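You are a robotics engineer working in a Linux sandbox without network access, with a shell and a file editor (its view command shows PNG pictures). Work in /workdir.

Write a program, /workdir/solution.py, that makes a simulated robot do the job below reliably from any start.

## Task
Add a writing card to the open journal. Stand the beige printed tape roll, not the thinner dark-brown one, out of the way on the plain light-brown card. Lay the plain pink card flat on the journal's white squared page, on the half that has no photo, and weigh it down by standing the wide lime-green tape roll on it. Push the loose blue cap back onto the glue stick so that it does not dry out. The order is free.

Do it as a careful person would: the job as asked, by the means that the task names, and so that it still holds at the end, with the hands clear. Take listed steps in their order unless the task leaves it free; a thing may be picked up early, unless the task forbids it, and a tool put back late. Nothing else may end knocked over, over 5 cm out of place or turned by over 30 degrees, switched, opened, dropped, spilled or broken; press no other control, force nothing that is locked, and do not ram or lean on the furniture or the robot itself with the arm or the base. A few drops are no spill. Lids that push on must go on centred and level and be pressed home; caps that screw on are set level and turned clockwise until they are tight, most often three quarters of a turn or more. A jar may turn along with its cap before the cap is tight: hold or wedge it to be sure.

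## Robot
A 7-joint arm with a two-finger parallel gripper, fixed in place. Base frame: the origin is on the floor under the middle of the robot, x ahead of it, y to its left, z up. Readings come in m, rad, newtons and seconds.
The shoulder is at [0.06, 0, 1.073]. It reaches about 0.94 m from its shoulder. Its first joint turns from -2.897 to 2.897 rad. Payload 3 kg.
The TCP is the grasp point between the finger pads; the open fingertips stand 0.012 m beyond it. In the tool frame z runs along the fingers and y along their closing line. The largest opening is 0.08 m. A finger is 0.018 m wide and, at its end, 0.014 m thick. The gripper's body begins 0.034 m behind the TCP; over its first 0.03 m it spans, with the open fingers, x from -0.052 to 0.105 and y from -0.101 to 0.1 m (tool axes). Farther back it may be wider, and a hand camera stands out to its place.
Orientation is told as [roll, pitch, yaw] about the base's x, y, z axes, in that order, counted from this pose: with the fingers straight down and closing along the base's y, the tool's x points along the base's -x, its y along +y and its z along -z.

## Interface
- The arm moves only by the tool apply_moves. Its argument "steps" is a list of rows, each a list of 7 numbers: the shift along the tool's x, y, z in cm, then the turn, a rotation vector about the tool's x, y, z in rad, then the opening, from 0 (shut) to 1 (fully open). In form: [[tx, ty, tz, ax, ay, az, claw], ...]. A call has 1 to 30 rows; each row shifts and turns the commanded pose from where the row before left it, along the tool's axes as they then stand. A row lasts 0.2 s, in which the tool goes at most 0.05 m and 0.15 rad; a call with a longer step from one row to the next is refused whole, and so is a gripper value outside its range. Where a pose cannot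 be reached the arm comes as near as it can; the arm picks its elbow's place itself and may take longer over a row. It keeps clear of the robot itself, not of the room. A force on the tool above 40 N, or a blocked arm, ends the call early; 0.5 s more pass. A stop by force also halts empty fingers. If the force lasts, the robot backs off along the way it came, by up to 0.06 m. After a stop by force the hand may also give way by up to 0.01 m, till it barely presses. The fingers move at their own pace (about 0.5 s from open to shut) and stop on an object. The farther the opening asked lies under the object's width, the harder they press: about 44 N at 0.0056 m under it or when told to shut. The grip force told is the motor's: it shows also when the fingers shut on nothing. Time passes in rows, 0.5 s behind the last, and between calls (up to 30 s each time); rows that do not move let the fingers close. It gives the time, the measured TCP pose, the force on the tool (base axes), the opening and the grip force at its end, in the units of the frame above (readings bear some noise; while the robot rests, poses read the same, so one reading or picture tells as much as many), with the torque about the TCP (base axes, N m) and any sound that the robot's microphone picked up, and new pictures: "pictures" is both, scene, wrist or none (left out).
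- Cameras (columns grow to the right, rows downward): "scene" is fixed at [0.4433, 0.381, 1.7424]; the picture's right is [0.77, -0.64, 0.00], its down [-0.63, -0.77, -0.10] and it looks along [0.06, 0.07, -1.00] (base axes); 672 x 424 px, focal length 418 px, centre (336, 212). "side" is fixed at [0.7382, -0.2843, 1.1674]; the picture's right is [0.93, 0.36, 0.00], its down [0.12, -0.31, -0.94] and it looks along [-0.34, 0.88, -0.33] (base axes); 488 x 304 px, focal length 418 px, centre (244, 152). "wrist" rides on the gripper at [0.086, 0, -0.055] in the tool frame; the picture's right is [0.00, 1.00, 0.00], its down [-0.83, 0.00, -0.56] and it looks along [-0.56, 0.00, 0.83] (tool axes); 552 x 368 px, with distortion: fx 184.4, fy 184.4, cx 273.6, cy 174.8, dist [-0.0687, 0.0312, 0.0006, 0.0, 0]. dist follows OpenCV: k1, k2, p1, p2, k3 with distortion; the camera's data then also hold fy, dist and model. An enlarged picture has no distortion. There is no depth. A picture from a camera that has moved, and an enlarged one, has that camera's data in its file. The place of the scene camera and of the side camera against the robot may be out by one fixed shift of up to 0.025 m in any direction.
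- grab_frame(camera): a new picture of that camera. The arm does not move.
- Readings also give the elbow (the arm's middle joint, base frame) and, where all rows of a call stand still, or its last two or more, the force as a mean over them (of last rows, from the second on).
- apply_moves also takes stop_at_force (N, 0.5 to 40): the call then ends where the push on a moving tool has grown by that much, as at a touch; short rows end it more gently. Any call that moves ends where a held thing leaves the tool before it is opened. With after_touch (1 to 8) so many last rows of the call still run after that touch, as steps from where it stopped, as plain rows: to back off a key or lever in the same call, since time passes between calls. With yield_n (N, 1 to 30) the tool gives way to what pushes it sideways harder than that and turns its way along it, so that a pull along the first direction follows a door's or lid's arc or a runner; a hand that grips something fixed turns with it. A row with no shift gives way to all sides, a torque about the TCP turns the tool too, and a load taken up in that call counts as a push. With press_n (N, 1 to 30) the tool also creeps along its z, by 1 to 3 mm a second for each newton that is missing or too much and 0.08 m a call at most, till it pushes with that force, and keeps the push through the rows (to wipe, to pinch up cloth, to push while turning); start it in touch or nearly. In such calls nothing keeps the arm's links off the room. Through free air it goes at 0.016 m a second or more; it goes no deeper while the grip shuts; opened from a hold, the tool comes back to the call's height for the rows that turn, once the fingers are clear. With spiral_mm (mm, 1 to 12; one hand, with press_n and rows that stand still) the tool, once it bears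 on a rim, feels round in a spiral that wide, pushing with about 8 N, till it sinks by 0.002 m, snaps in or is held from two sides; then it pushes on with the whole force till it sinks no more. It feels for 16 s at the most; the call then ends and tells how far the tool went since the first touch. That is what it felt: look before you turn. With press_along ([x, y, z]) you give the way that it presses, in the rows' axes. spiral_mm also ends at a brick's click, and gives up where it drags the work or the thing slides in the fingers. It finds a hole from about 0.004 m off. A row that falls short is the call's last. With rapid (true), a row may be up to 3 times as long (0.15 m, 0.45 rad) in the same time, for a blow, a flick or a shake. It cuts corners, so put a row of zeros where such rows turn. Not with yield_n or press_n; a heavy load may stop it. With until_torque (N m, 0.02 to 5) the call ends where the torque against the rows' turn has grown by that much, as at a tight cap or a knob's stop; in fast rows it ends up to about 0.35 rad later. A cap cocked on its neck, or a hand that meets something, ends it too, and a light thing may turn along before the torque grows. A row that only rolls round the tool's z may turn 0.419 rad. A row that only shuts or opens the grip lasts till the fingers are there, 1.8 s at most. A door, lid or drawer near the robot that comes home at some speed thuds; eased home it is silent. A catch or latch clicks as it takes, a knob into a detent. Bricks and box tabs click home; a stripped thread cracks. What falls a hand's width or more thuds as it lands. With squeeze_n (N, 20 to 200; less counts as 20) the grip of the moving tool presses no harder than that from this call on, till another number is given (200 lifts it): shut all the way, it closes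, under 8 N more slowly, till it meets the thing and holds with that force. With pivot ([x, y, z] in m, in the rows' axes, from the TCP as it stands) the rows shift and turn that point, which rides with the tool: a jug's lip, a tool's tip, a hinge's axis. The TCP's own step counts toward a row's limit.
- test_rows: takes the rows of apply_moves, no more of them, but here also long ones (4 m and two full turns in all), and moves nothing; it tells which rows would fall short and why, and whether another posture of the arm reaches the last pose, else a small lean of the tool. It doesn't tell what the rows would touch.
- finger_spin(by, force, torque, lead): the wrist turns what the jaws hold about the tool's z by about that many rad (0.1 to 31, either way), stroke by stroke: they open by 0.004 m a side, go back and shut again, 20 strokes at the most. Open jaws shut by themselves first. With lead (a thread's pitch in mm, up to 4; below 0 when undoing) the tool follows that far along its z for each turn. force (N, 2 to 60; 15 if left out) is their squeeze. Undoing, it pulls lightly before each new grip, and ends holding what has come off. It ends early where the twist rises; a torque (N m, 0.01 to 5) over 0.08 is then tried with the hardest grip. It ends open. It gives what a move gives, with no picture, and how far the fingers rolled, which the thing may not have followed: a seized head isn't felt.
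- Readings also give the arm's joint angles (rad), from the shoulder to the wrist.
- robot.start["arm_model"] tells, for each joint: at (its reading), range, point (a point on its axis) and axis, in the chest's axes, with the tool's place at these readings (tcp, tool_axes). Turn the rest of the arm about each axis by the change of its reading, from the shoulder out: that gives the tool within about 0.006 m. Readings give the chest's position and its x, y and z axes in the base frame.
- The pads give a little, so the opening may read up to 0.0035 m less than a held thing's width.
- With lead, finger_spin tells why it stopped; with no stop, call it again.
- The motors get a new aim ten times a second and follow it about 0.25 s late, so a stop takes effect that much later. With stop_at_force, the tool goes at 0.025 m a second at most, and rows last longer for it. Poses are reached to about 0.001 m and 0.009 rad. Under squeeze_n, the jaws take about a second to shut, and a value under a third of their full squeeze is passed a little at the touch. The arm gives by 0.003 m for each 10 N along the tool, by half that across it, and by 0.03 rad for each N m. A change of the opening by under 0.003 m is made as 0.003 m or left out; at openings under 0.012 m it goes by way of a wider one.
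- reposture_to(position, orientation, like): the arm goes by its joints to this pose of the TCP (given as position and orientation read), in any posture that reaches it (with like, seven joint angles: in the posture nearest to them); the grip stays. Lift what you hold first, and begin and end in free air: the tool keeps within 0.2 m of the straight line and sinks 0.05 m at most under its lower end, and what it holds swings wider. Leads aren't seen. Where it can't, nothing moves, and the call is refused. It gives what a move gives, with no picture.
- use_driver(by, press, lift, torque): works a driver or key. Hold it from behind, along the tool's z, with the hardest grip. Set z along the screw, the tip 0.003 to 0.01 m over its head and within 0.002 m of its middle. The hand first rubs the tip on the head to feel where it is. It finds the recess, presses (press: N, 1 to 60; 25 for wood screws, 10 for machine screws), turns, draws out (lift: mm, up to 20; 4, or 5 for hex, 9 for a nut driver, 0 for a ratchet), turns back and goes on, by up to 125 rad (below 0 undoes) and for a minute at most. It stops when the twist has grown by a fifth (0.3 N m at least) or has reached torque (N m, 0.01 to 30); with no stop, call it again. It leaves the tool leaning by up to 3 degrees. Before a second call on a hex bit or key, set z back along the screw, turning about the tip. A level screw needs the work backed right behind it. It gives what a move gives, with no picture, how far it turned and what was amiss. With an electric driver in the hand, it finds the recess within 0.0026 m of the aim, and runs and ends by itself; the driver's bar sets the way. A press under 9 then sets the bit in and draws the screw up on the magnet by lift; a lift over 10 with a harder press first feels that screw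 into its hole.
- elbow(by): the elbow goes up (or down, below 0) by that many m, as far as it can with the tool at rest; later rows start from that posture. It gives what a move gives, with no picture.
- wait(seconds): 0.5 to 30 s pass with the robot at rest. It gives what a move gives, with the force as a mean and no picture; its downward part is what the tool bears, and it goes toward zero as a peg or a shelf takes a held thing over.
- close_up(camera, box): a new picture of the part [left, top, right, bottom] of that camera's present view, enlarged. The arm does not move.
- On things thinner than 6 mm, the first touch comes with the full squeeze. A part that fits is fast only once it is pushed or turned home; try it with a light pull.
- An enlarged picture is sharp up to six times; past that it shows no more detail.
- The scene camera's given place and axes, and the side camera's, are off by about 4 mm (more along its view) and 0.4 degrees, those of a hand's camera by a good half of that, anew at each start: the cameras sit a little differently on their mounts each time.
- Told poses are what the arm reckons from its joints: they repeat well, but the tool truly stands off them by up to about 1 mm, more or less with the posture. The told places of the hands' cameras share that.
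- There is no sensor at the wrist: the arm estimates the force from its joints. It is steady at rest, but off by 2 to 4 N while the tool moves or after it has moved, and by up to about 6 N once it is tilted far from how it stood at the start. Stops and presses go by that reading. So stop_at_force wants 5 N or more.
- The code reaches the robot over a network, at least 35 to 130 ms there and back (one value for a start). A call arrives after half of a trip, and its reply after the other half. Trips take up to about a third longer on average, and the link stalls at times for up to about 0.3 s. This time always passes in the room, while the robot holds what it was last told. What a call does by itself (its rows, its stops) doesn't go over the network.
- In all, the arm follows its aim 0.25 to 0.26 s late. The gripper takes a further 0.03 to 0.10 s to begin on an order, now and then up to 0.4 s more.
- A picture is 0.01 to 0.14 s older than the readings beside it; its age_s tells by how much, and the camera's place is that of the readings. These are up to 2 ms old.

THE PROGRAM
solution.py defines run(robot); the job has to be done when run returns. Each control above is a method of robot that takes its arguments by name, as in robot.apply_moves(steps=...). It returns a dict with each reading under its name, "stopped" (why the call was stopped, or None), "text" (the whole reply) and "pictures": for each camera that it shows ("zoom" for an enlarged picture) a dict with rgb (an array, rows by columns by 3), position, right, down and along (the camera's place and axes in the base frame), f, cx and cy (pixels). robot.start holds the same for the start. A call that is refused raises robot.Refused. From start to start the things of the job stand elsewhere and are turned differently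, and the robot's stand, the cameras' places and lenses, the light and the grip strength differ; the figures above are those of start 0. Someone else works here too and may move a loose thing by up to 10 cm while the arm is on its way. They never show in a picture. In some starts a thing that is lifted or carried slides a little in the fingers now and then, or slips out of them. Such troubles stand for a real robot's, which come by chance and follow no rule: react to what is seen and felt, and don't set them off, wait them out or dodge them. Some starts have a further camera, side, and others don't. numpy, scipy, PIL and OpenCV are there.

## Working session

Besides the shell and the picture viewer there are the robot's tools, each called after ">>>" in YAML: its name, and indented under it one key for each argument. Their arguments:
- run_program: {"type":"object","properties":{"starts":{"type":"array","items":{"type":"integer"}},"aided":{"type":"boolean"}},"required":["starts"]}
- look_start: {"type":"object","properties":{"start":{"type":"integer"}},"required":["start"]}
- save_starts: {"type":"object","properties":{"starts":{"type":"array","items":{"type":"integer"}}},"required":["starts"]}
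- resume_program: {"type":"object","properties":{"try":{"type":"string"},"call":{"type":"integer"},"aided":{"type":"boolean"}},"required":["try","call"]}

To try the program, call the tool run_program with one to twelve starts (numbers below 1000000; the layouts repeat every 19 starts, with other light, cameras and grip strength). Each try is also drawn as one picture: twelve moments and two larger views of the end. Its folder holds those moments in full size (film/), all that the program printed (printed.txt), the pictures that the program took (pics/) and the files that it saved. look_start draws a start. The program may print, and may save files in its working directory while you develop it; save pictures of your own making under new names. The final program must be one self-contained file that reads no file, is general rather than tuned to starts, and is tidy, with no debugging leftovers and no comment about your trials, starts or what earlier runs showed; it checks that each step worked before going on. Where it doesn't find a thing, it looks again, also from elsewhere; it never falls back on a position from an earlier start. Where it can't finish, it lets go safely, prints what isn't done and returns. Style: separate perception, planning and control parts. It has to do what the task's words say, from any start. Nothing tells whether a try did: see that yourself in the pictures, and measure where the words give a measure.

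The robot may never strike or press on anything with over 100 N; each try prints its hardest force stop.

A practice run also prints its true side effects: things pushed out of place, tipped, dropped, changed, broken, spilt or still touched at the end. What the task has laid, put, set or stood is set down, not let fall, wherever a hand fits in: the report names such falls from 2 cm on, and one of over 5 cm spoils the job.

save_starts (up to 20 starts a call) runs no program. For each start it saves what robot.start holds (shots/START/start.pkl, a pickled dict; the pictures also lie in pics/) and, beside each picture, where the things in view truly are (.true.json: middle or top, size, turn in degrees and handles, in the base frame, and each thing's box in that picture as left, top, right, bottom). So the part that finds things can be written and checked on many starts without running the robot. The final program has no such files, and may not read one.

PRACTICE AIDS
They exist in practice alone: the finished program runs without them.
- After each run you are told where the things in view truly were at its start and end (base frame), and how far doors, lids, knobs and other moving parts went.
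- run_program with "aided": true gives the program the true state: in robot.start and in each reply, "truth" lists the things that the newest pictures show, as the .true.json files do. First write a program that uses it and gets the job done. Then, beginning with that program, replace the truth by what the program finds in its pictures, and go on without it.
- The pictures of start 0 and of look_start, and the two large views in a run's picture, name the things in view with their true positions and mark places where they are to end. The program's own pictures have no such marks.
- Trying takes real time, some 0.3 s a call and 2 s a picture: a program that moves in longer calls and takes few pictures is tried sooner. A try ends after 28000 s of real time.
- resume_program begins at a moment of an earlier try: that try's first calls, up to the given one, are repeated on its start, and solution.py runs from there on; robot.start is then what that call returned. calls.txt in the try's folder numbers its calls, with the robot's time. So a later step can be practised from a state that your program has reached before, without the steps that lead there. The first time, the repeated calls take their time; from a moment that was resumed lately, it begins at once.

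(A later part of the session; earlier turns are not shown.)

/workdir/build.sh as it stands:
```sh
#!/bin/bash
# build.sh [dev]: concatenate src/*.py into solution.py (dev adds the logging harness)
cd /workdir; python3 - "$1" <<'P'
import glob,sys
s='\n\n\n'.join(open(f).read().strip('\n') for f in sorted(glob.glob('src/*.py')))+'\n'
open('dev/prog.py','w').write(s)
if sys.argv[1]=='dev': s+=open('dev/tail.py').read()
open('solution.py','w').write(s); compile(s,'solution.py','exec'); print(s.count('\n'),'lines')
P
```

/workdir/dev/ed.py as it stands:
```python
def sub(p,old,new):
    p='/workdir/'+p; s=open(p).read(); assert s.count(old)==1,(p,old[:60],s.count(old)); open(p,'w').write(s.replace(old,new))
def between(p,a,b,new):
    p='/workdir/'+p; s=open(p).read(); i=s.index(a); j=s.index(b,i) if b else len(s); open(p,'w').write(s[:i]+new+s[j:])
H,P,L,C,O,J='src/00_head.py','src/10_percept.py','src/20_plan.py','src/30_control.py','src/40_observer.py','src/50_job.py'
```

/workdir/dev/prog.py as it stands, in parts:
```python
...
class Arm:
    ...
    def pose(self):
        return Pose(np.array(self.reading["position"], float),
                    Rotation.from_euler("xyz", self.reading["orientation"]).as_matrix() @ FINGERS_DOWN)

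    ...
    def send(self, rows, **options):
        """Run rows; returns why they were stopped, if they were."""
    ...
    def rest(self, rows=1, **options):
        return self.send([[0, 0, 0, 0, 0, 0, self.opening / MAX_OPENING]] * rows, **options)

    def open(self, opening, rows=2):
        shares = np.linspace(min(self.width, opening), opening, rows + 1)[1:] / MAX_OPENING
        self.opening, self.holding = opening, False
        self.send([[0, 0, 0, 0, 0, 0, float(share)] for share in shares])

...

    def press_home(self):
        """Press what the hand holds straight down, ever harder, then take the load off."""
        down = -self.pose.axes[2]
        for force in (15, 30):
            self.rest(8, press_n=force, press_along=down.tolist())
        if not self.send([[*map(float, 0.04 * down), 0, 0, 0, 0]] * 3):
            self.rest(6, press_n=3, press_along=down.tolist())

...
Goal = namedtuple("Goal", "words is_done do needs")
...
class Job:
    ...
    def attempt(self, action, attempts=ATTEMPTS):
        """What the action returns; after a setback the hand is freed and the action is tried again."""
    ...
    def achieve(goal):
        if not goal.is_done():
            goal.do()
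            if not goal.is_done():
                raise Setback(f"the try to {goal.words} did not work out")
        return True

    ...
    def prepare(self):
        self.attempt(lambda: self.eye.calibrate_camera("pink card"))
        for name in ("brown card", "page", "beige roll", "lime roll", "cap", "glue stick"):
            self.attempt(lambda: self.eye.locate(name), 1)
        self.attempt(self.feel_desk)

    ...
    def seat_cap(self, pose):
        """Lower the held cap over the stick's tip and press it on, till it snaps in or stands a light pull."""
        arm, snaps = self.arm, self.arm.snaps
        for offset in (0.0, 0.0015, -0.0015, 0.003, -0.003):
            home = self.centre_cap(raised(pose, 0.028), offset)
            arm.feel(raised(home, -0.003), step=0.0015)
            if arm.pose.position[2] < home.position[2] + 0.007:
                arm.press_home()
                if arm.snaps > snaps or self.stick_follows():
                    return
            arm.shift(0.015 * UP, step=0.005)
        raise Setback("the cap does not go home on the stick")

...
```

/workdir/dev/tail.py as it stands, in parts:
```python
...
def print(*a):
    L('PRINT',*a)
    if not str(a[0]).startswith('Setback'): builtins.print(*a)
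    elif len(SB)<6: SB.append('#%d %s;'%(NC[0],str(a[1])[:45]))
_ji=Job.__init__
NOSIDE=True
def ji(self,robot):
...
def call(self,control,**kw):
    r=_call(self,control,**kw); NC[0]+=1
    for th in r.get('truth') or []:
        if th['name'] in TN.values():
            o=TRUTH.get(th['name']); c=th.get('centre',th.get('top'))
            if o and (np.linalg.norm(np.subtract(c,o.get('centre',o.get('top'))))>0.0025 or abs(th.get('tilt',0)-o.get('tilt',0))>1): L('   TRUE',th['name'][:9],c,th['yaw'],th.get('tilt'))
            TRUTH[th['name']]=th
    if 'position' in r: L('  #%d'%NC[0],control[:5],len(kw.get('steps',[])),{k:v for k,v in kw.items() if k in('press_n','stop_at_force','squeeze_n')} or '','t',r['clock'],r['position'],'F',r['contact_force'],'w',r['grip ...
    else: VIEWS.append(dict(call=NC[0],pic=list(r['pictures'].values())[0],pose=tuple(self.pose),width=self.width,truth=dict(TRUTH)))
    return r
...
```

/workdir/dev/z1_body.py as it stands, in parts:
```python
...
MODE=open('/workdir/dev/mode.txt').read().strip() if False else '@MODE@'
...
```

>>> resume_program:
  try: "050_start300"
  call: 223
  aided: true

```text
start 300: the program ran to its end; ended at 323 s after 5 calls; force stops 0; side effects: glue stick/cap is still touched; picture: runs/054_start300/film.png
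truly, at the start (base frame, m): vintage label tape roll middle [0.347, 0.706, 0.767], turned 72.0 degrees; kraft journalling card middle [0.216, 0.392, 0.75], turned 165.0 degrees; pink journalling card middle [0.338, 0.32, 0.75], turned 124.0 degrees; squared page lower half top [0.371, 0.699, 0.754], turned 2.0 degrees; wide lime tape roll middle [0.109, 0.731, 0.766], turned 157.0 degrees; glue stick middle [0.508, 0.406, 0.79], turned -173.0 degrees; black journal pen middle [0.006, 0.547, 0.755], turned 2.0 degrees; pen cap middle [0.06, 0.549, 0.756], turned 2.0 degrees; meadow sticker photo middle [-0.023, 0.616, 0.751], turned 0.0 degrees; beach sticker photo middle [-0.107, 0.616, 0.751], turned 0.0 degrees; sticker liner board middle [-0.065, 0.68, 0.751], turned 0.0 degrees; floral washi strip middle [-0.02, 0.692, 0.751], turned 1.0 degrees; vintage washi strip middle [-0.11, 0.692, 0.751], turned 2.0 degrees; star washi strip middle [-0.02, 0.728, 0.751], turned -1.0 degrees; navy washi strip middle [-0.11, 0.728, 0.751], turned 0.0 degrees; cream journalling card middle [-0.215, 0.69, 0.75], turned 4.0 degrees
truly, at the end (base frame, m): vintage label tape roll middle [0.347, 0.706, 0.767], turned 72.0 degrees; kraft journalling card middle [0.216, 0.392, 0.75], turned 165.0 degrees; pink journalling card middle [0.338, 0.32, 0.75], turned 124.0 degrees; squared page lower half top [0.371, 0.699, 0.754], turned 2.0 degrees; wide lime tape roll middle [0.109, 0.731, 0.766], turned 157.0 degrees; glue stick middle [0.494, 0.422, 0.791], turned -173.0 degrees; glue cap middle [0.493, 0.422, 0.829], turned 169.0 degrees; bead page marker middle [0.437, 0.643, 0.755], turned to 0.4 degrees (shut -100.0, open 100.0); bead page marker middle [0.421, 0.642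, 0.755], turned to 0.4 degrees (shut -100.0, open 100.0); small kraft tape roll middle [0.623, 0.66, 0.756], turned -78.0 degrees; double-sided tape roll middle [0.738, 0.588, 0.754], turned -93.0 degrees; playground photo middle [0.708, 0.661, 0.751], its own corners [[0.68, 0.599, 0.751], [0.756, 0.613, 0.751], [0.735, 0.723, 0.751], [0.66, 0.709, 0.751]], 100% lying open; black tape roll middle [0.617, 0.719, 0.756], turned -125.0 degrees; botanical book page middle [0.728, 0.658, 0.75], its own corners [[0.69, 0.57, 0.75], [0.808, 0.605, 0.75], [0.766, 0.747, 0.75], [0.648, 0.712, 0.75]], 100% lying open; checked page middle [0.468, 0.758, 0.757], turned to -0.0 degrees (shut 0.0, open 180.0); tea-stained page middle [0.47, 0.758, 0.756], turned to -0.0 degrees (shut 0.0, open 180.0)
truly, parts that move: bead page marker turns from -100 (shut) to 100 (open) degrees: 0.4 at the start, 0.4 to 0.4 on the way, 0.4 at the end; bead page marker turns from -100 (shut) to 100 (open) degrees: 0.4 at the start, 0.4 to 0.4 on the way, 0.4 at the end; checked page turns from 0 (shut) to 180 (open) degrees: -0 at the start, -0 to -0 on the way, -0 at the end; tea-stained page turns from 0 (shut) to 180 (open) degrees: -0 at the start, -0 to -0 on the way, -0 at the end
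start z 0.8347 w 0.0554 F [2.1, -0.5, -1.8] [-9.0, 11.0, -44.0] 1 
press z 0.8342 w 0.0555 F [-3.7, -2.8, 23.0] [-10.0, 9.0, -43.0] 2 
ease z 0.8348 w 0.0554 F [1.7, 1.2, 1.8] [-9.0, 10.0, -44.0] 1 
lift z 0.8383 w 0.0554 F [1.6, 1.3, -2.6] [-10.0, 10.0, -44.0] 1 
lower z 0.8346 w 0.0554 F [0.3, 2.0, 0.5] [-9.0, 11.0, -44.0] 1
```

```bash
cd /workdir && cat > solution.py <<'P'
import numpy as np
def run(robot):
    def show(tag,r):
        t={x['name']:x for x in r.get('truth') or []}
        s=t.get('glue stick'); p=np.array(r['position'])
        print(tag,'z %.4f w %.4f F'%(p[2],r['grip_width']),r['contact_force'],s and ((np.array(s['centre'])-p)*1000).round(0).tolist(),s and s.get('tilt'))
    show('open',robot.apply_moves(steps=[[0,0,0,0,0,0,0.5],[0,0,0,0,0,0,0.69]],pictures='wrist'))
P
```

```text
(no output)
```

>>> resume_program:
  try: "050_start300"
  call: 215
  aided: true

```text
start 300: the program ran to its end; ended at 305 s after 1 calls; force stops 1, the hardest at 44 N; side effects: none; picture: runs/055_start300/film.png
truly, at the start (base frame, m): vintage label tape roll middle [0.347, 0.706, 0.767], turned 72.0 degrees; kraft journalling card middle [0.216, 0.392, 0.75], turned 165.0 degrees; pink journalling card middle [0.338, 0.32, 0.75], turned 124.0 degrees; squared page lower half top [0.371, 0.699, 0.754], turned 2.0 degrees; wide lime tape roll middle [0.109, 0.731, 0.766], turned 157.0 degrees; glue stick middle [0.508, 0.406, 0.79], turned -173.0 degrees; black journal pen middle [0.006, 0.547, 0.755], turned 2.0 degrees; pen cap middle [0.06, 0.549, 0.756], turned 2.0 degrees; meadow sticker photo middle [-0.023, 0.616, 0.751], turned 0.0 degrees; beach sticker photo middle [-0.107, 0.616, 0.751], turned 0.0 degrees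; sticker liner board middle [-0.065, 0.68, 0.751], turned 0.0 degrees; floral washi strip middle [-0.02, 0.692, 0.751], turned 1.0 degrees; vintage washi strip middle [-0.11, 0.692, 0.751], turned 2.0 degrees; star washi strip middle [-0.02, 0.728, 0.751], turned -1.0 degrees; navy washi strip middle [-0.11, 0.728, 0.751], turned 0.0 degrees; cream journalling card middle [-0.215, 0.69, 0.75], turned 4.0 degrees
truly, at the end (base frame, m): vintage label tape roll middle [0.347, 0.706, 0.767], turned 72.0 degrees; kraft journalling card middle [0.216, 0.392, 0.75], turned 165.0 degrees; pink journalling card middle [0.338, 0.32, 0.75], turned 124.0 degrees; squared page lower half top [0.371, 0.699, 0.754], turned 2.0 degrees; wide lime tape roll middle [0.109, 0.731, 0.766], turned 157.0 degrees; glue stick middle [0.504, 0.411, 0.79], turned -174.0 degrees; glue cap middle [0.504, 0.411, 0.829], turned 169.0 degrees; bead page marker middle [0.437, 0.643, 0.755], turned to 0.4 degrees (shut -100.0, open 100.0); bead page marker middle [0.421, 0.642, 0.755], turned to 0.4 degrees (shut -100.0, open 100.0); small kraft tape roll middle [0.623, 0.66, 0.756], turned -78.0 degrees; double-sided tape roll middle [0.738, 0.588, 0.754], turned -93.0 degrees; playground photo middle [0.708, 0.661, 0.751], its own corners [[0.68, 0.599, 0.751], [0.756, 0.613, 0.751], [0.735, 0.723, 0.751], [0.66, 0.709, 0.751]], 100% lying open; black tape roll middle [0.617, 0.719, 0.756], turned -125.0 degrees; botanical book page middle [0.728, 0.658, 0.75], its own corners [[0.69, 0.57, 0.75], [0.808, 0.605, 0.75], [0.766, 0.747, 0.75], [0.648, 0.712, 0.75]], 100% lying open; tea-stained page middle [0.47, 0.758, 0.756], turned to -0.0 degrees (shut 0.0, open 180.0); checked page middle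 [0.468, 0.758, 0.757], turned to -0.0 degrees (shut 0.0, open 180.0)
truly, parts that move: bead page marker turns from -100 (shut) to 100 (open) degrees: 0.4 at the start, 0.4 to 0.4 on the way, 0.4 at the end; bead page marker turns from -100 (shut) to 100 (open) degrees: 0.4 at the start, 0.4 to 0.4 on the way, 0.4 at the end; squared page turns from 0 (shut) to 180 (open) degrees: 180 at the start, 180 to 180 on the way, 180 at the end; journal front cover turns from 0 (shut) to 180 (open) degrees: 180 at the start, 180 to 180 on the way, 180 at the end; checked page turns from 0 (shut) to 180 (open) degrees: -0 at the start, -0 to -0 on the way, -0 at the end; tea-stained page turns from 0 (shut) to 180 (open) degrees: -0 at the start, -0 to -0 on the way, -0 at the end; blue page turns from 0 (shut) to 180 (open) degrees: -0 at the start, -0 to -0 on the way, -0 at the end; wallet flap turns from 179 (shut) to 0 (open) degrees: -0 at the start, -0 to -0 on the way, -0 at the end
open z 0.8346 w 0.0555 F [0.5, 2.4, -1.6] [1.0, -0.0, -45.0] 0
```

>>> resume_program:
  try: "050_start300"
  call: 218
  aided: true

```text
start 300: the program ran to its end; ended at 310 s after 1 calls; force stops 0; side effects: glue stick/cap is still touched; picture: runs/056_start300/film.png
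truly, at the start (base frame, m): vintage label tape roll middle [0.347, 0.706, 0.767], turned 72.0 degrees; kraft journalling card middle [0.216, 0.392, 0.75], turned 165.0 degrees; pink journalling card middle [0.338, 0.32, 0.75], turned 124.0 degrees; squared page lower half top [0.371, 0.699, 0.754], turned 2.0 degrees; wide lime tape roll middle [0.109, 0.731, 0.766], turned 157.0 degrees; glue stick middle [0.508, 0.406, 0.79], turned -173.0 degrees; black journal pen middle [0.006, 0.547, 0.755], turned 2.0 degrees; pen cap middle [0.06, 0.549, 0.756], turned 2.0 degrees; meadow sticker photo middle [-0.023, 0.616, 0.751], turned 0.0 degrees; beach sticker photo middle [-0.107, 0.616, 0.751], turned 0.0 degrees; sticker liner board middle [-0.065, 0.68, 0.751], turned 0.0 degrees; floral washi strip middle [-0.02, 0.692, 0.751], turned 1.0 degrees; vintage washi strip middle [-0.11, 0.692, 0.751], turned 2.0 degrees; star washi strip middle [-0.02, 0.728, 0.751], turned -1.0 degrees; navy washi strip middle [-0.11, 0.728, 0.751], turned 0.0 degrees; cream journalling card middle [-0.215, 0.69, 0.75], turned 4.0 degrees
truly, at the end (base frame, m): vintage label tape roll middle [0.347, 0.706, 0.767], turned 72.0 degrees; kraft journalling card middle [0.216, 0.392, 0.75], turned 165.0 degrees; pink journalling card middle [0.338, 0.32, 0.75], turned 124.0 degrees; squared page lower half top [0.371, 0.699, 0.754], turned 2.0 degrees; wide lime tape roll middle [0.109, 0.731, 0.766], turned 157.0 degrees; glue stick middle [0.498, 0.417, 0.792], turned -174.0 degrees; glue cap middle [0.494, 0.421, 0.83], turned 169.0 degrees; bead page marker middle [0.437, 0.643, 0.755], turned to 0.4 degrees (shut -100.0, open 100.0); bead page marker middle [0.421, 0.642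, 0.755], turned to 0.4 degrees (shut -100.0, open 100.0); small kraft tape roll middle [0.623, 0.66, 0.756], turned -78.0 degrees; double-sided tape roll middle [0.738, 0.588, 0.754], turned -93.0 degrees; playground photo middle [0.708, 0.661, 0.751], its own corners [[0.68, 0.599, 0.751], [0.756, 0.613, 0.751], [0.735, 0.723, 0.751], [0.66, 0.709, 0.751]], 100% lying open; black tape roll middle [0.617, 0.719, 0.756], turned -125.0 degrees; botanical book page middle [0.728, 0.658, 0.75], its own corners [[0.69, 0.57, 0.75], [0.808, 0.605, 0.75], [0.766, 0.747, 0.75], [0.648, 0.712, 0.75]], 100% lying open; checked page middle [0.468, 0.758, 0.757], turned to -0.0 degrees (shut 0.0, open 180.0); tea-stained page middle [0.47, 0.758, 0.756], turned to -0.0 degrees (shut 0.0, open 180.0)
truly, parts that move: bead page marker turns from -100 (shut) to 100 (open) degrees: 0.4 at the start, 0.4 to 0.4 on the way, 0.4 at the end; bead page marker turns from -100 (shut) to 100 (open) degrees: 0.4 at the start, 0.4 to 0.4 on the way, 0.4 at the end; tea-stained page turns from 0 (shut) to 180 (open) degrees: -0 at the start, -0 to -0 on the way, -0 at the end; checked page turns from 0 (shut) to 180 (open) degrees: -0 at the start, -0 to -0 on the way, -0 at the end
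open z 0.8340 w 0.0555 F [0.7, 2.4, 1.7] [-5.0, 6.0, -42.0] 8
```

```bash
cd /workdir && python3 - <<'P'
import glob,re
# at which call did the cap go from loose (0.830) to home? show the press sequence of runs that logged the snap
for f in sorted(glob.glob('runs/04[5-9]*/log.txt'))[:3]:
    print(f,[l[:60] for l in open(f) if 'snap' in l.lower() or 'heard' in l.lower()][:4])
P
```

```text
runs/045_start400/log.txt []
runs/045_start401/log.txt []
runs/045_start402/log.txt []
```

```bash
cd /workdir && cat > dev/z2_body.py <<'P'
import numpy as np
def run(robot):
    def off(r):
        t={x['name']:x for x in r.get('truth') or []}
        s=t.get('glue cap'); return ((np.array(s['centre'])-r['position'])*1000).round(0),t['glue stick'].get('tilt')
    def mv(rows,**k): return robot.apply_moves(steps=rows,pictures='wrist',**k)
    Z=lambda c,n=1:[[0,0,0,0,0,0,c]]*n
    def test(tag):
        r=mv(Z(0.69,2)); o,t=off(r); print(tag,o.tolist(),t,r['position'][2]); return np.hypot(*o[:2])<6
    def rock(c,axis,a):
        rows=[]
        for d in (1,1,-1,-1,-1,-1,1,1):
            row=[0,0,0,0,0,0,c]; row[axis]=d*a/2; rows+=[row]
        r=mv(rows); 
        if r['stopped']: print(r['stopped'][:70])
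    for m in '@MODE@'.split():
        mv(Z(0,3),squeeze_n=40 if m!='hard' else 90)
        c=0
        if m[0]=='o': c=0.031/0.08; mv(Z(c,2))
        if m=='press': mv(Z(c,8),press_n=30)
        if m[-1] in 'xy':
            mv(Z(c,6),press_n=12); rock(c,'xy'.index(m[-1]),0.5)
        if m!='hard':
            mv([[0,0,-0.3,0,0,0,c]]*3); mv([[0,0,0.04,0,0,0,c]]*25,stop_at_force=5)
        if test(m): return
P
sed 's/@MODE@/oy ox sy sx press hard/' dev/z2_body.py > solution.py
```

```text
(no output)
```

>>> resume_program:
  try: "050_start300"
  call: 223
  aided: true

```text
start 300: the program ran to its end; ended at 370 s after 33 calls; force stops 0; side effects: glue stick/cap is still touched; picture: runs/057_start300/film.png
truly, at the start (base frame, m): vintage label tape roll middle [0.347, 0.706, 0.767], turned 72.0 degrees; kraft journalling card middle [0.216, 0.392, 0.75], turned 165.0 degrees; pink journalling card middle [0.338, 0.32, 0.75], turned 124.0 degrees; squared page lower half top [0.371, 0.699, 0.754], turned 2.0 degrees; wide lime tape roll middle [0.109, 0.731, 0.766], turned 157.0 degrees; glue stick middle [0.508, 0.406, 0.79], turned -173.0 degrees; black journal pen middle [0.006, 0.547, 0.755], turned 2.0 degrees; pen cap middle [0.06, 0.549, 0.756], turned 2.0 degrees; meadow sticker photo middle [-0.023, 0.616, 0.751], turned 0.0 degrees; beach sticker photo middle [-0.107, 0.616, 0.751], turned 0.0 degrees; sticker liner board middle [-0.065, 0.68, 0.751], turned 0.0 degrees; floral washi strip middle [-0.02, 0.692, 0.751], turned 1.0 degrees; vintage washi strip middle [-0.11, 0.692, 0.751], turned 2.0 degrees; star washi strip middle [-0.02, 0.728, 0.751], turned -1.0 degrees; navy washi strip middle [-0.11, 0.728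, 0.751], turned 0.0 degrees; cream journalling card middle [-0.215, 0.69, 0.75], turned 4.0 degrees
truly, at the end (base frame, m): vintage label tape roll middle [0.347, 0.706, 0.767], turned 72.0 degrees; kraft journalling card middle [0.216, 0.392, 0.75], turned 165.0 degrees; pink journalling card middle [0.338, 0.32, 0.75], turned 124.0 degrees; squared page lower half top [0.371, 0.699, 0.754], turned 2.0 degrees; wide lime tape roll middle [0.109, 0.731, 0.766], turned 157.0 degrees; glue stick middle [0.495, 0.421, 0.791], turned -171.0 degrees; glue cap middle [0.493, 0.423, 0.83], turned 169.0 degrees; bead page marker middle [0.437, 0.643, 0.755], turned to 0.4 degrees (shut -100.0, open 100.0); bead page marker middle [0.421, 0.642, 0.755], turned to 0.4 degrees (shut -100.0, open 100.0); small kraft tape roll middle [0.623, 0.66, 0.756], turned -78.0 degrees; double-sided tape roll middle [0.738, 0.588, 0.754], turned -93.0 degrees; playground photo middle [0.708, 0.661, 0.751], its own corners [[0.68, 0.599, 0.751], [0.756, 0.613, 0.751], [0.735, 0.723, 0.751], [0.66, 0.709, 0.751]], 100% lying open; black tape roll middle [0.617, 0.719, 0.756], turned -125.0 degrees; botanical book page middle [0.728, 0.658, 0.75], its own corners [[0.69, 0.57, 0.75], [0.808, 0.605, 0.75], [0.766, 0.747, 0.75], [0.648, 0.712, 0.75]], 100% lying open; checked page middle [0.468, 0.758, 0.757], turned to -0.0 degrees (shut 0.0, open 180.0); tea-stained page middle [0.47, 0.758, 0.756], turned to -0.0 degrees (shut 0.0, open 180.0)
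truly, parts that move: bead page marker turns from -100 (shut) to 100 (open) degrees: 0.4 at the start, 0.4 to 0.4 on the way, 0.4 at the end; bead page marker turns from -100 (shut) to 100 (open) degrees: 0.4 at the start, 0.4 to 0.4 on the way, 0.4 at the end; checked page turns from 0 (shut) to 180 (open) degrees: -0 at the start, -0 to -0 on the way, -0 at the end; tea-stained page turns from 0 (shut) to 180 (open) degrees: -0 at the start, -0 to -0 on the way, -0 at the end
oy [-10.0, 11.0, -5.0] 2 0.8348
ox [-10.0, 11.0, -5.0] 2 0.8348
sy [-10.0, 11.0, -5.0] 2 0.8347
sx [-9.0, 11.0, -5.0] 2 0.8347
press [-10.0, 11.0, -5.0] 3 0.8347
hard [-10.0, 11.0, -5.0] 3 0.8347
```

```bash
cd /workdir && cp -r src dev/src_v2 && PYTHONPATH=dev python3 - <<'P'
from ed import *
sub(C,'''    def press_home(self):
        """Press what the hand holds straight down, ever harder, then take the load off."""
        down = -self.pose.axes[2]
        for force in (15, 30):
            self.rest(8, press_n=force, press_along=down.tolist())
''','''    def press_home(self, snaps):
        """Press what the hand holds straight down, ever harder till one more snap is heard; then take the load off."""
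        down = -self.pose.axes[2]
        for force in (12, 17, 22, 27, 32):
            self.rest(8, press_n=force, press_along=down.tolist())
            if self.snaps > snaps:
                break
''')
sub(J,"                arm.press_home()\n","                arm.press_home(snaps)\n")
P
sed -i "s/(r\['stopped'\] or '')\[:100\])/(r['stopped'] or '')[:100],r.get('heard') or '')/" dev/tail.py && grep -c "r.get('heard')" dev/tail.py
cat > dev/y10.py <<'P'
def _run(robot):
    job=Job(robot); job.prepare()
    g=Goal('cap',job.stick_is_capped,job.cap_stick,None)
    builtins.print(job.attempt(lambda:job.achieve(g)))
P
./build.sh dev && sed -i 's/^NOSIDE=True/NOSIDE=False/' solution.py && cat solution.py dev/y10.py > s.tmp && mv s.tmp solution.py
```

```text
1
1869 lines
```

>>> run_program:
  starts: [300,1011,400,401,402,403]
  aided: true

```text
start 300: the program ran to its end; ended at 95 s after 58 calls; force stops 0; side effects: none; picture: runs/058_start300/film.png
truly, at the start (base frame, m): vintage label tape roll middle [0.347, 0.706, 0.767], turned 72.0 degrees; kraft journalling card middle [0.216, 0.392, 0.75], turned 165.0 degrees; pink journalling card middle [0.338, 0.32, 0.75], turned 124.0 degrees; squared page lower half top [0.371, 0.699, 0.754], turned 2.0 degrees; wide lime tape roll middle [0.109, 0.731, 0.766], turned 157.0 degrees; glue stick middle [0.508, 0.406, 0.79], turned -173.0 degrees; black journal pen middle [0.006, 0.547, 0.755], turned 2.0 degrees; pen cap middle [0.06, 0.549, 0.756], turned 2.0 degrees; meadow sticker photo middle [-0.023, 0.616, 0.751], turned 0.0 degrees; beach sticker photo middle [-0.107, 0.616, 0.751], turned 0.0 degrees; sticker liner board middle [-0.065, 0.68, 0.751], turned 0.0 degrees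; floral washi strip middle [-0.02, 0.692, 0.751], turned 1.0 degrees; vintage washi strip middle [-0.11, 0.692, 0.751], turned 2.0 degrees; star washi strip middle [-0.02, 0.728, 0.751], turned -1.0 degrees; navy washi strip middle [-0.11, 0.728, 0.751], turned 0.0 degrees; cream journalling card middle [-0.215, 0.69, 0.75], turned 4.0 degrees
truly, at the end (base frame, m): vintage label tape roll middle [0.347, 0.706, 0.767], turned 72.0 degrees; kraft journalling card middle [0.216, 0.392, 0.75], turned 165.0 degrees; pink journalling card middle [0.338, 0.32, 0.75], turned 124.0 degrees; squared page lower half top [0.371, 0.699, 0.754], turned 2.0 degrees; wide lime tape roll middle [0.109, 0.731, 0.766], turned 157.0 degrees; glue stick middle [0.508, 0.406, 0.79], turned -173.0 degrees; glue cap middle [0.508, 0.406, 0.829], turned 164.0 degrees; bead page marker middle [0.437, 0.643, 0.755], turned to 0.4 degrees (shut -100.0, open 100.0); bead page marker middle [0.421, 0.642, 0.755], turned to 0.4 degrees (shut -100.0, open 100.0); small kraft tape roll middle [0.623, 0.66, 0.756], turned -78.0 degrees; double-sided tape roll middle [0.738, 0.588, 0.754], turned -93.0 degrees; playground photo middle [0.708, 0.661, 0.751], its own corners [[0.68, 0.599, 0.751], [0.756, 0.613, 0.751], [0.735, 0.723, 0.751], [0.66, 0.709, 0.751]], 100% lying open; black tape roll middle [0.617, 0.719, 0.756], turned -125.0 degrees; checked page middle [0.468, 0.758, 0.757], turned to -0.0 degrees (shut 0.0, open 180.0); tea-stained page middle [0.47, 0.758, 0.756], turned to -0.0 degrees (shut 0.0, open 180.0); blue page middle [0.472, 0.759, 0.755], turned to -0.0 degrees (shut 0.0, open 180.0)
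truly, parts that move: bead page marker turns from -100 (shut) to 100 (open) degrees: 0.4 at the start, 0.4 to 0.4 on the way, 0.4 at the end; bead page marker turns from -100 (shut) to 100 (open) degrees: 0.4 at the start, 0.4 to 0.4 on the way, 0.4 at the end; squared page turns from 0 (shut) to 180 (open) degrees: 180 at the start, 180 to 180 on the way, 180 at the end; journal front cover turns from 0 (shut) to 180 (open) degrees: 180 at the start, 180 to 180 on the way, 180 at the end; checked page turns from 0 (shut) to 180 (open) degrees: -0 at the start, -0 to -0 on the way, -0 at the end; tea-stained page turns from 0 (shut) to 180 (open) degrees: -0 at the start, -0 to -0 on the way, -0 at the end; blue page turns from 0 (shut) to 180 (open) degrees: -0 at the start, -0 to -0 on the way, -0 at the end; wallet flap turns from 179 (shut) to 0 (open) degrees: -0 at the start, -0 to -0 on the way, -0 at the end
True
card [-377.5   46.7] -58 lime [418.5 214.2] beige [ 308.8 -141.9] |

start 1011: the program ran to its end; ended at 84 s after 57 calls; force stops 0; side effects: none; picture: runs/058_start1011/film.png
truly, at the start (base frame, m): vintage label tape roll middle [0.485, 0.699, 0.767], turned 112.0 degrees; kraft journalling card middle [0.322, 0.464, 0.75], turned 156.0 degrees; pink journalling card middle [0.44, 0.406, 0.75], turned 154.0 degrees; squared page lower half top [0.471, 0.699, 0.754], turned 2.0 degrees; wide lime tape roll middle [0.209, 0.731, 0.766], turned 157.0 degrees; glue stick middle [0.726, 0.291, 0.79], turned -9.0 degrees; pen cap middle [0.16, 0.549, 0.756], turned 2.0 degrees; black journal pen middle [0.106, 0.547, 0.755], turned 2.0 degrees; bead page marker middle [0.521, 0.642, 0.755], turned to 0.4 degrees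 (shut -100.0, open 100.0); bead page marker middle [0.537, 0.643, 0.755], turned to 0.4 degrees (shut -100.0, open 100.0); meadow sticker photo middle [0.077, 0.616, 0.751], turned 0.0 degrees
truly, at the end (base frame, m): vintage label tape roll middle [0.485, 0.699, 0.767], turned 112.0 degrees; kraft journalling card middle [0.322, 0.464, 0.75], turned 156.0 degrees; pink journalling card middle [0.44, 0.406, 0.75], turned 154.0 degrees; squared page lower half top [0.471, 0.699, 0.754], turned 2.0 degrees; wide lime tape roll middle [0.209, 0.731, 0.766], turned 157.0 degrees; glue stick middle [0.728, 0.291, 0.79], turned -9.0 degrees; glue cap middle [0.728, 0.291, 0.829], turned -16.0 degrees; double-sided tape roll middle [0.838, 0.588, 0.754], turned -93.0 degrees; small kraft tape roll middle [0.723, 0.66, 0.756], turned -78.0 degrees; bead page marker middle [0.537, 0.643, 0.755], turned to 0.4 degrees (shut -100.0, open 100.0); bead page marker middle [0.521, 0.642, 0.755], turned to 0.4 degrees (shut -100.0, open 100.0); playground photo middle [0.808, 0.661, 0.751], its own corners [[0.78, 0.599, 0.751], [0.856, 0.613, 0.751], [0.835, 0.723, 0.751], [0.76, 0.709, 0.751]], 100% lying open; botanical book page middle [0.828, 0.658, 0.75], its own corners [[0.79, 0.57, 0.75], [0.908, 0.605, 0.75], [0.866, 0.747, 0.75], [0.748, 0.712, 0.75]], 100% lying open
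truly, parts that move: bead page marker turns from -100 (shut) to 100 (open) degrees: 0.4 at the start, 0.4 to 0.4 on the way, 0.4 at the end; bead page marker turns from -100 (shut) to 100 (open) degrees: 0.4 at the start, 0.4 to 0.4 on the way, 0.4 at the end; squared page turns from 0 (shut) to 180 (open) degrees: 180 at the start, 180 to 180 on the way, 180 at the end; journal front cover turns from 0 (shut) to 180 (open) degrees: 180 at the start, 180 to 180 on the way, 180 at the end; checked page turns from 0 (shut) to 180 (open) degrees: -0 at the start, -0 to -0 on the way, -0 at the end; tea-stained page turns from 0 (shut) to 180 (open) degrees: -0 at the start, -0 to -0 on the way, -0 at the end; blue page turns from 0 (shut) to 180 (open) degrees: -0 at the start, -0 to -0 on the way, -0 at the end; wallet flap turns from 179 (shut) to 0 (open) degrees: -0 at the start, -0 to -0 on the way, -0 at the end
True
card [-292.6   42.1] -28 lime [332.4 219.7] beige [ 229.2 -171.4] |

start 400: the program ran to its end; ended at 89 s after 58 calls; force stops 0; side effects: none; picture: runs/058_start400/film.png
truly, at the start (base frame, m): vintage label tape roll middle [0.451, 0.713, 0.767], turned -31.0 degrees; kraft journalling card middle [0.327, 0.509, 0.75], turned -103.0 degrees; pink journalling card middle [0.363, 0.333, 0.75], turned -77.0 degrees; squared page lower half top [0.471, 0.699, 0.754], turned 2.0 degrees; wide lime tape roll middle [0.209, 0.731, 0.766], turned 157.0 degrees; glue stick middle [0.757, 0.387, 0.79], turned 154.0 degrees; black journal pen middle [0.106, 0.547, 0.755], turned 2.0 degrees; pen cap middle [0.16, 0.549, 0.756], turned 2.0 degrees; beach sticker photo middle [-0.007, 0.616, 0.751], turned 0.0 degrees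; meadow sticker photo middle [0.077, 0.616, 0.751], turned 0.0 degrees
truly, at the end (base frame, m): vintage label tape roll middle [0.451, 0.713, 0.767], turned -31.0 degrees; kraft journalling card middle [0.327, 0.509, 0.75], turned -103.0 degrees; pink journalling card middle [0.363, 0.333, 0.75], turned -77.0 degrees; squared page lower half top [0.471, 0.699, 0.754], turned 2.0 degrees; wide lime tape roll middle [0.209, 0.731, 0.766], turned 157.0 degrees; glue stick middle [0.757, 0.387, 0.79], turned 154.0 degrees; glue cap middle [0.757, 0.387, 0.829], turned -10.0 degrees; double-sided tape roll middle [0.838, 0.588, 0.754], turned -93.0 degrees; small kraft tape roll middle [0.723, 0.66, 0.756], turned -78.0 degrees; playground photo middle [0.808, 0.661, 0.751], its own corners [[0.78, 0.599, 0.751], [0.856, 0.613, 0.751], [0.835, 0.723, 0.751], [0.76, 0.709, 0.751]], 100% lying open; botanical book page middle [0.828, 0.658, 0.75], its own corners [[0.79, 0.57, 0.75], [0.908, 0.605, 0.75], [0.866, 0.747, 0.75], [0.748, 0.712, 0.75]], 100% lying open; bead page marker middle [0.537, 0.643, 0.755], turned to 0.4 degrees (shut -100.0, open 100.0); bead page marker middle [0.521, 0.642, 0.755], turned to 0.4 degrees (shut -100.0, open 100.0); black tape roll middle [0.717, 0.719, 0.756], turned -125.0 degrees; navy tape roll middle [0.794, 0.715, 0.757], turned 16.0 degrees; poem page middle [0.906, 0.685, 0.751], its own corners [[0.795, 0.633, 0.751], [0.935, 0.566, 0.75], [1.015, 0.737, 0.763], [0.878, 0.805, 0.75]], 100% lying open
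truly, parts that move: bead page marker turns from -100 (shut) to 100 (open) degrees: 0.4 at the start, 0.4 to 0.4 on the way, 0.4 at the end; bead page marker turns from -100 (shut) to 100 (open) degrees: 0.4 at the start, 0.4 to 0.4 on the way, 0.4 at the end; squared page turns from 0 (shut) to 180 (open) degrees: 180 at the start, 180 to 180 on the way, 180 at the end; journal front cover turns from 0 (shut) to 180 (open) degrees: 180 at the start, 180 to 180 on the way, 180 at the end; checked page turns from 0 (shut) to 180 (open) degrees: -0 at the start, -0 to -0 on the way, -0 at the end; tea-stained page turns from 0 (shut) to 180 (open) degrees: -0 at the start, -0 to -0 on the way, -0 at the end; blue page turns from 0 (shut) to 180 (open) degrees: -0 at the start, -0 to -0 on the way, -0 at the end; wallet flap turns from 179 (shut) to 0 (open) degrees: -0 at the start, -0 to -0 on the way, -0 at the end
True
card [-362.   118.9] -79 lime [402.3 141.2] beige [ 200.1 -130.2] |

start 401: the program ran to its end; ended at 97 s after 60 calls; force stops 0; side effects: none; picture: runs/058_start401/film.png
truly, at the start (base frame, m): vintage label tape roll middle [0.649, -0.458, 0.767], turned 104.0 degrees; kraft journalling card middle [0.313, -0.299, 0.75], turned 146.0 degrees; pink journalling card middle [0.264, -0.472, 0.75], turned 48.0 degrees; squared page lower half top [0.649, -0.471, 0.754], turned -88.0 degrees; wide lime tape roll middle [0.681, -0.209, 0.766], turned 67.0 degrees; glue stick middle [0.209, -0.78, 0.79], turned 90.0 degrees
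truly, at the end (base frame, m): vintage label tape roll middle [0.649, -0.458, 0.767], turned 104.0 degrees; kraft journalling card middle [0.313, -0.299, 0.75], turned 146.0 degrees; pink journalling card middle [0.264, -0.472, 0.75], turned 48.0 degrees; squared page lower half top [0.649, -0.471, 0.754], turned -88.0 degrees; wide lime tape roll middle [0.681, -0.209, 0.766], turned 67.0 degrees; glue stick middle [0.21, -0.781, 0.79], turned 91.0 degrees; glue cap middle [0.21, -0.781, 0.829], turned -108.0 degrees; double-sided tape roll middle [0.538, -0.838, 0.754], turned 177.0 degrees; small kraft tape roll middle [0.61, -0.723, 0.756], turned -168.0 degrees; playground photo middle [0.611, -0.808, 0.751], its own corners [[0.549, -0.78, 0.751], [0.563, -0.856, 0.751], [0.673, -0.835, 0.751], [0.659, -0.76, 0.751]], 100% lying open; botanical book page middle [0.608, -0.828, 0.75], its own corners [[0.52, -0.79, 0.75], [0.555, -0.908, 0.75], [0.697, -0.866, 0.75], [0.662, -0.748, 0.75]], 100% lying open
truly, parts that move: bead page marker turns from -100 (shut) to 100 (open) degrees: 0.4 at the start, 0.4 to 0.4 on the way, 0.4 at the end; squared page turns from 0 (shut) to 180 (open) degrees: 180 at the start, 180 to 180 on the way, 180 at the end; journal front cover turns from 0 (shut) to 180 (open) degrees: 180 at the start, 180 to 180 on the way, 180 at the end; checked page turns from 0 (shut) to 180 (open) degrees: -0 at the start, -0 to -0 on the way, -0 at the end; tea-stained page turns from 0 (shut) to 180 (open) degrees: -0 at the start, -0 to -0 on the way, -0 at the end; blue page turns from 0 (shut) to 180 (open) degrees: -0 at the start, -0 to -0 on the way, -0 at the end; bead page marker turns from -100 (shut) to 100 (open) degrees: 0.4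 at the start, 0.4 to 0.4 on the way, 0.4 at the end; bead page marker turns from -100 (shut) to 100 (open) degrees: 0.4 at the start, 0.4 to 0.4 on the way, 0.4 at the end
True
card [-384.8   12.6] -44 lime [426.  247.7] beige [ 329.9 -170.7] |

start 402: the program ran to its end; ended at 109 s after 68 calls; force stops 0; side effects: none; picture: runs/058_start402/film.png
truly, at the start (base frame, m): vintage label tape roll middle [0.631, 0.505, 0.767], turned -54.0 degrees; kraft journalling card middle [0.302, 0.394, 0.75], turned 59.0 degrees; pink journalling card middle [0.405, 0.268, 0.75], turned 140.0 degrees; squared page lower half top [0.651, 0.48, 0.754], turned -43.0 degrees; wide lime tape roll middle [0.488, 0.687, 0.766], turned 112.0 degrees; glue stick middle [0.774, -0.098, 0.79], turned 30.0 degrees; glue cap middle [0.636, 0.198, 0.764], turned -45.0 degrees
truly, at the end (base frame, m): vintage label tape roll middle [0.631, 0.505, 0.767], turned -54.0 degrees; kraft journalling card middle [0.302, 0.394, 0.75], turned 59.0 degrees; pink journalling card middle [0.405, 0.268, 0.75], turned 140.0 degrees; squared page lower half top [0.651, 0.48, 0.754], turned -43.0 degrees; wide lime tape roll middle [0.488, 0.687, 0.766], turned 112.0 degrees; glue stick middle [0.773, -0.097, 0.79], turned 30.0 degrees; glue cap middle [0.773, -0.097, 0.829], turned -72.0 degrees; double-sided tape roll middle [0.832, 0.141, 0.754], turned -138.0 degrees; botanical book page middle [0.874, 0.198, 0.75], its own corners [[0.785, 0.162, 0.75], [0.893, 0.104, 0.75], [0.963, 0.234, 0.75], [0.856, 0.293, 0.75]], 100% lying open; playground photo middle [0.862, 0.215, 0.751], its own corners [[0.799, 0.19, 0.751], [0.862, 0.147, 0.751], [0.925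, 0.239, 0.751], [0.862, 0.282, 0.751]], 100% lying open; poem page middle [0.949, 0.162, 0.751], its own corners [[0.833, 0.204, 0.751], [0.884, 0.057, 0.75], [1.062, 0.121, 0.763], [1.013, 0.267, 0.75]], 100% lying open; small kraft tape roll middle [0.802, 0.274, 0.756], turned -123.0 degrees; navy tape roll middle [0.89, 0.262, 0.757], turned -29.0 degrees; charcoal tape roll middle [0.936, 0.241, 0.761], turned 18.0 degrees; peach paper sheet middle [0.949, 0.231, 0.75], its own corners [[0.844, 0.195, 0.75], [0.959, 0.121, 0.75], [1.053, 0.267, 0.75], [0.938, 0.341, 0.75]], 100% lying open; scalloped note card middle [0.947, 0.26, 0.751], its own corners [[0.908, 0.262, 0.751], [0.964, 0.226, 0.751], [0.985, 0.259, 0.75], [0.929, 0.294, 0.751]], 100% lying open
truly, parts that move: bead page marker turns from -100 (shut) to 100 (open) degrees: 0.4 at the start, 0.4 to 0.4 on the way, 0.4 at the end; squared page turns from 0 (shut) to 180 (open) degrees: 180 at the start, 180 to 180 on the way, 180 at the end; journal front cover turns from 0 (shut) to 180 (open) degrees: 180 at the start, 180 to 180 on the way, 180 at the end; checked page turns from 0 (shut) to 180 (open) degrees: -0 at the start, -0 to -0 on the way, -0 at the end; tea-stained page turns from 0 (shut) to 180 (open) degrees: -0 at the start, -0 to -0 on the way, -0 at the end; blue page turns from 0 (shut) to 180 (open) degrees: -0 at the start, -0 to -0 on the way, -0 at the end; bead page marker turns from -100 (shut) to 100 (open) degrees: 0.4 at the start, 0.4 to 0.4 on the way, 0.4 at the end; bead page marker turns from -100 (shut) to 100 (open) degrees: 0.4 at the start, 0.4 to 0.4 on the way, 0.4 at the end
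True
card [-322.2   36.3] 3 lime [363.4 225.2] beige [ 305.3 -165.4] |

start 403: the program ran to its end; ended at 93 s after 61 calls; force stops 0; side effects: none; picture: runs/058_start403/film.png
truly, at the start (base frame, m): vintage label tape roll middle [0.485, 0.699, 0.767], turned 112.0 degrees; kraft journalling card middle [0.322, 0.464, 0.75], turned 156.0 degrees; pink journalling card middle [0.44, 0.406, 0.75], turned 154.0 degrees; squared page lower half top [0.471, 0.699, 0.754], turned 2.0 degrees; wide lime tape roll middle [0.209, 0.731, 0.766], turned 157.0 degrees; glue stick middle [0.726, 0.291, 0.79], turned -9.0 degrees
truly, at the end (base frame, m): vintage label tape roll middle [0.485, 0.699, 0.767], turned 112.0 degrees; kraft journalling card middle [0.322, 0.464, 0.75], turned 156.0 degrees; pink journalling card middle [0.44, 0.406, 0.75], turned 154.0 degrees; squared page lower half top [0.471, 0.699, 0.754], turned 2.0 degrees; wide lime tape roll middle [0.209, 0.731, 0.766], turned 157.0 degrees; glue stick middle [0.727, 0.292, 0.79], turned -10.0 degrees; glue cap middle [0.727, 0.292, 0.829], turned -16.0 degrees; double-sided tape roll middle [0.838, 0.588, 0.754], turned -93.0 degrees; small kraft tape roll middle [0.723, 0.66, 0.756], turned -78.0 degrees; bead page marker middle [0.537, 0.643, 0.755], turned to 0.4 degrees (shut -100.0, open 100.0); bead page marker middle [0.521, 0.642, 0.755], turned to 0.4 degrees (shut -100.0, open 100.0); playground photo middle [0.808, 0.661, 0.751], its own corners [[0.78, 0.599, 0.751], [0.856, 0.613, 0.751], [0.835, 0.723, 0.751], [0.76, 0.709, 0.751]], 100% lying open; botanical book page middle [0.828, 0.658, 0.75], its own corners [[0.79, 0.57, 0.75], [0.908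, 0.605, 0.75], [0.866, 0.747, 0.75], [0.748, 0.712, 0.75]], 100% lying open
truly, parts that move: squared page turns from 0 (shut) to 180 (open) degrees: 180 at the start, 180 to 180 on the way, 180 at the end; journal front cover turns from 0 (shut) to 180 (open) degrees: 180 at the start, 180 to 180 on the way, 180 at the end; checked page turns from 0 (shut) to 180 (open) degrees: -0 at the start, -0 to -0 on the way, -0 at the end; tea-stained page turns from 0 (shut) to 180 (open) degrees: -0 at the start, -0 to -0 on the way, -0 at the end; blue page turns from 0 (shut) to 180 (open) degrees: -0 at the start, -0 to -0 on the way, -0 at the end; wallet flap turns from 179 (shut) to 0 (open) degrees: -0 at the start, -0 to -0 on the way, -0 at the end; bead page marker turns from -100 (shut) to 100 (open) degrees: 0.4 at the start, 0.4 to 0.4 on the way, 0.4 at the end; bead page marker turns from -100 (shut) to 100 (open) degrees: 0.4 at the start, 0.4 to 0.4 on the way, 0.4 at the end
True
card [-291.1   41.1] -28 lime [333.  219.9] beige [ 228.2 -171.1] |
```

```bash
cd /workdir && for d in runs/058_*; do echo "== $d"; sed -n '/^centre_cap/,$p' $d/log.txt | grep "press_n\|snap\|TRUE glue stic\|limit" | sed 's/stopped in row.*asked;.*lie//' | cut -c1-200; done
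```

```text
== runs/058_start1011
  #50 apply 8 {'press_n': 12} t 74.6 [0.7275, 0.2915, 0.8367] F [-1.5, 0.8, 11.1] w 0.0259 q-0.1,0.1  
  #51 apply 8 {'press_n': 17} t 76.8 [0.7281, 0.2919, 0.8356] F [-2.2, -0.9, 16.7] w 0.0259 q-0.1,0.1  snap
  #53 apply 6 {'press_n': 3} t 79.9 [0.7274, 0.2917, 0.8357] F [2.8, 1.5, 3.4] w 0.0259 q-0.1,0.1  
== runs/058_start300
  #51 apply 8 {'press_n': 12} t 85.4 [0.5081, 0.4056, 0.8368] F [-0.7, -0.5, 10.5] w 0.0256 q0.4,-0.3  
  #52 apply 8 {'press_n': 17} t 87.5 [0.508, 0.406, 0.8355] F [-1.8, -2.6, 20.1] w 0.0256 q0.4,-0.3  snap
  #54 apply 6 {'press_n': 3} t 90.5 [0.5081, 0.4058, 0.8356] F [0.0, 1.7, 4.3] w 0.0256 q0.4,-0.3  
== runs/058_start400
  #51 apply 8 {'press_n': 12} t 80.3 [0.7576, 0.387, 0.8367] F [-2.8, -0.9, 10.9] w 0.0261 q-0.1,0.1  
  #52 apply 8 {'press_n': 17} t 82.5 [0.7581, 0.3873, 0.8356] F [-3.4, -1.3, 15.4] w 0.0261 q-0.1,0.1  snap
  #54 apply 6 {'press_n': 3} t 85.5 [0.757, 0.3869, 0.8354] F [-0.1, 0.5, 2.6] w 0.0261 q-0.1,0.1  
== runs/058_start401
  #52 apply 8 {'press_n': 12} t 85.5 [0.2106, -0.7806, 0.8368] F [-2.1, 3.2, 10.8] w 0.0258 q0.3,-0.3  
  #53 apply 8 {'press_n': 17} t 87.8 [0.2104, -0.7813, 0.8366] F [-2.5, 3.8, 17.4] w 0.0258 q0.3,-0.3  
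  #54 apply 8 {'press_n': 22} t 90.0 [0.2106, -0.7818, 0.8355] F [-2.1, 4.5, 22.7] w 0.0258 q0.3,-0.3  snap
   TRUE glue stic [0.21, -0.782, 0.791] 91.0 0
  #56 apply 6 {'press_n': 3} t 93.0 [0.2104, -0.781, 0.8349] F [-1.6, 0.4, 2.0] w 0.0258 q0.3,-0.3  
== runs/058_start402
  #60 apply 8 {'press_n': 12} t 97.2 [0.7717, -0.0964, 0.8362] F [-0.2, 2.3, 10.8] w 0.0257 q0.1,-0.1  
  #61 apply 8 {'press_n': 17} t 99.6 [0.7723, -0.0963, 0.8362] F [-2.2, 2.1, 16.1] w 0.0257 q0.1,-0.1  
  #62 apply 8 {'press_n': 22} t 101.8 [0.7735, -0.0966, 0.835] F [-4.4, 2.9, 22.1] w 0.0257 q0.1,-0.1  snap
  #64 apply 6 {'press_n': 3} t 104.8 [0.772, -0.0965, 0.835] F [1.6, 1.6, 3.6] w 0.0257 q0.1,-0.1  
== runs/058_start403
  #54 apply 8 {'press_n': 12} t 84.1 [0.728, 0.2909, 0.8366] F [-3.1, -1.9, 12.6] w 0.0261 q0.2,-0.2  
  #55 apply 8 {'press_n': 17} t 86.3 [0.7284, 0.2911, 0.8356] F [-3.8, -2.9, 17.4] w 0.0261 q0.2,-0.2  snap
  #57 apply 6 {'press_n': 3} t 89.2 [0.7279, 0.291, 0.8356] F [0.4, -0.9, 2.5] w 0.0261 q0.2,-0.2  
```

```bash
cd /workdir && PYTHONPATH=dev python3 - <<'P'
from ed import *
sub(C,'''        for force in (12, 17, 22, 27, 32):
            self.rest(8, press_n=force, press_along=down.tolist())
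            if self.snaps > snaps:
                break
        if not self.send([[*map(float, 0.04 * down), 0, 0, 0, 0]] * 3):
            self.rest(6, press_n=3, press_along=down.tolist())
''','''        for force in (12, 17, 22, 26, 30):
            self.rest(8, press_n=force, press_along=down.tolist())
            if self.snaps > snaps:
                break
        else:
            self.send([[*map(float, 0.04 * down), 0, 0, 0, 0]] * 3)     # a little harder than press_n goes
        self.rest(6, press_n=3, press_along=down.tolist())
''')
P
cat > solution.py <<'P'
import numpy as np
def run(robot):
    def off(r):
        t={x['name']:x for x in r.get('truth') or []}
        s=t.get('glue cap'); return ((np.array(s['centre'])-r['position'])*1000).round(0),t['glue stick'].get('tilt')
    def mv(rows,**k): return robot.apply_moves(steps=rows,pictures='wrist',**k)
    c=0.69
    mv([[0,0,-0.4,0,0,0,c]])
    for k in range(12):
        ax=(5,0,1)[k%3]; rows=[]
        for d in (1,-1,-1,1)*7:
            row=[0,0,0,0,0,0,c]; row[ax]=d*(0.4 if ax==5 else 1.5); rows.append(row)
        r=mv(rows); o,t=off(r); print(k,o.tolist(),t,end='; ')
        if o[2]<-7: break
P
```

```text
(no output)
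```

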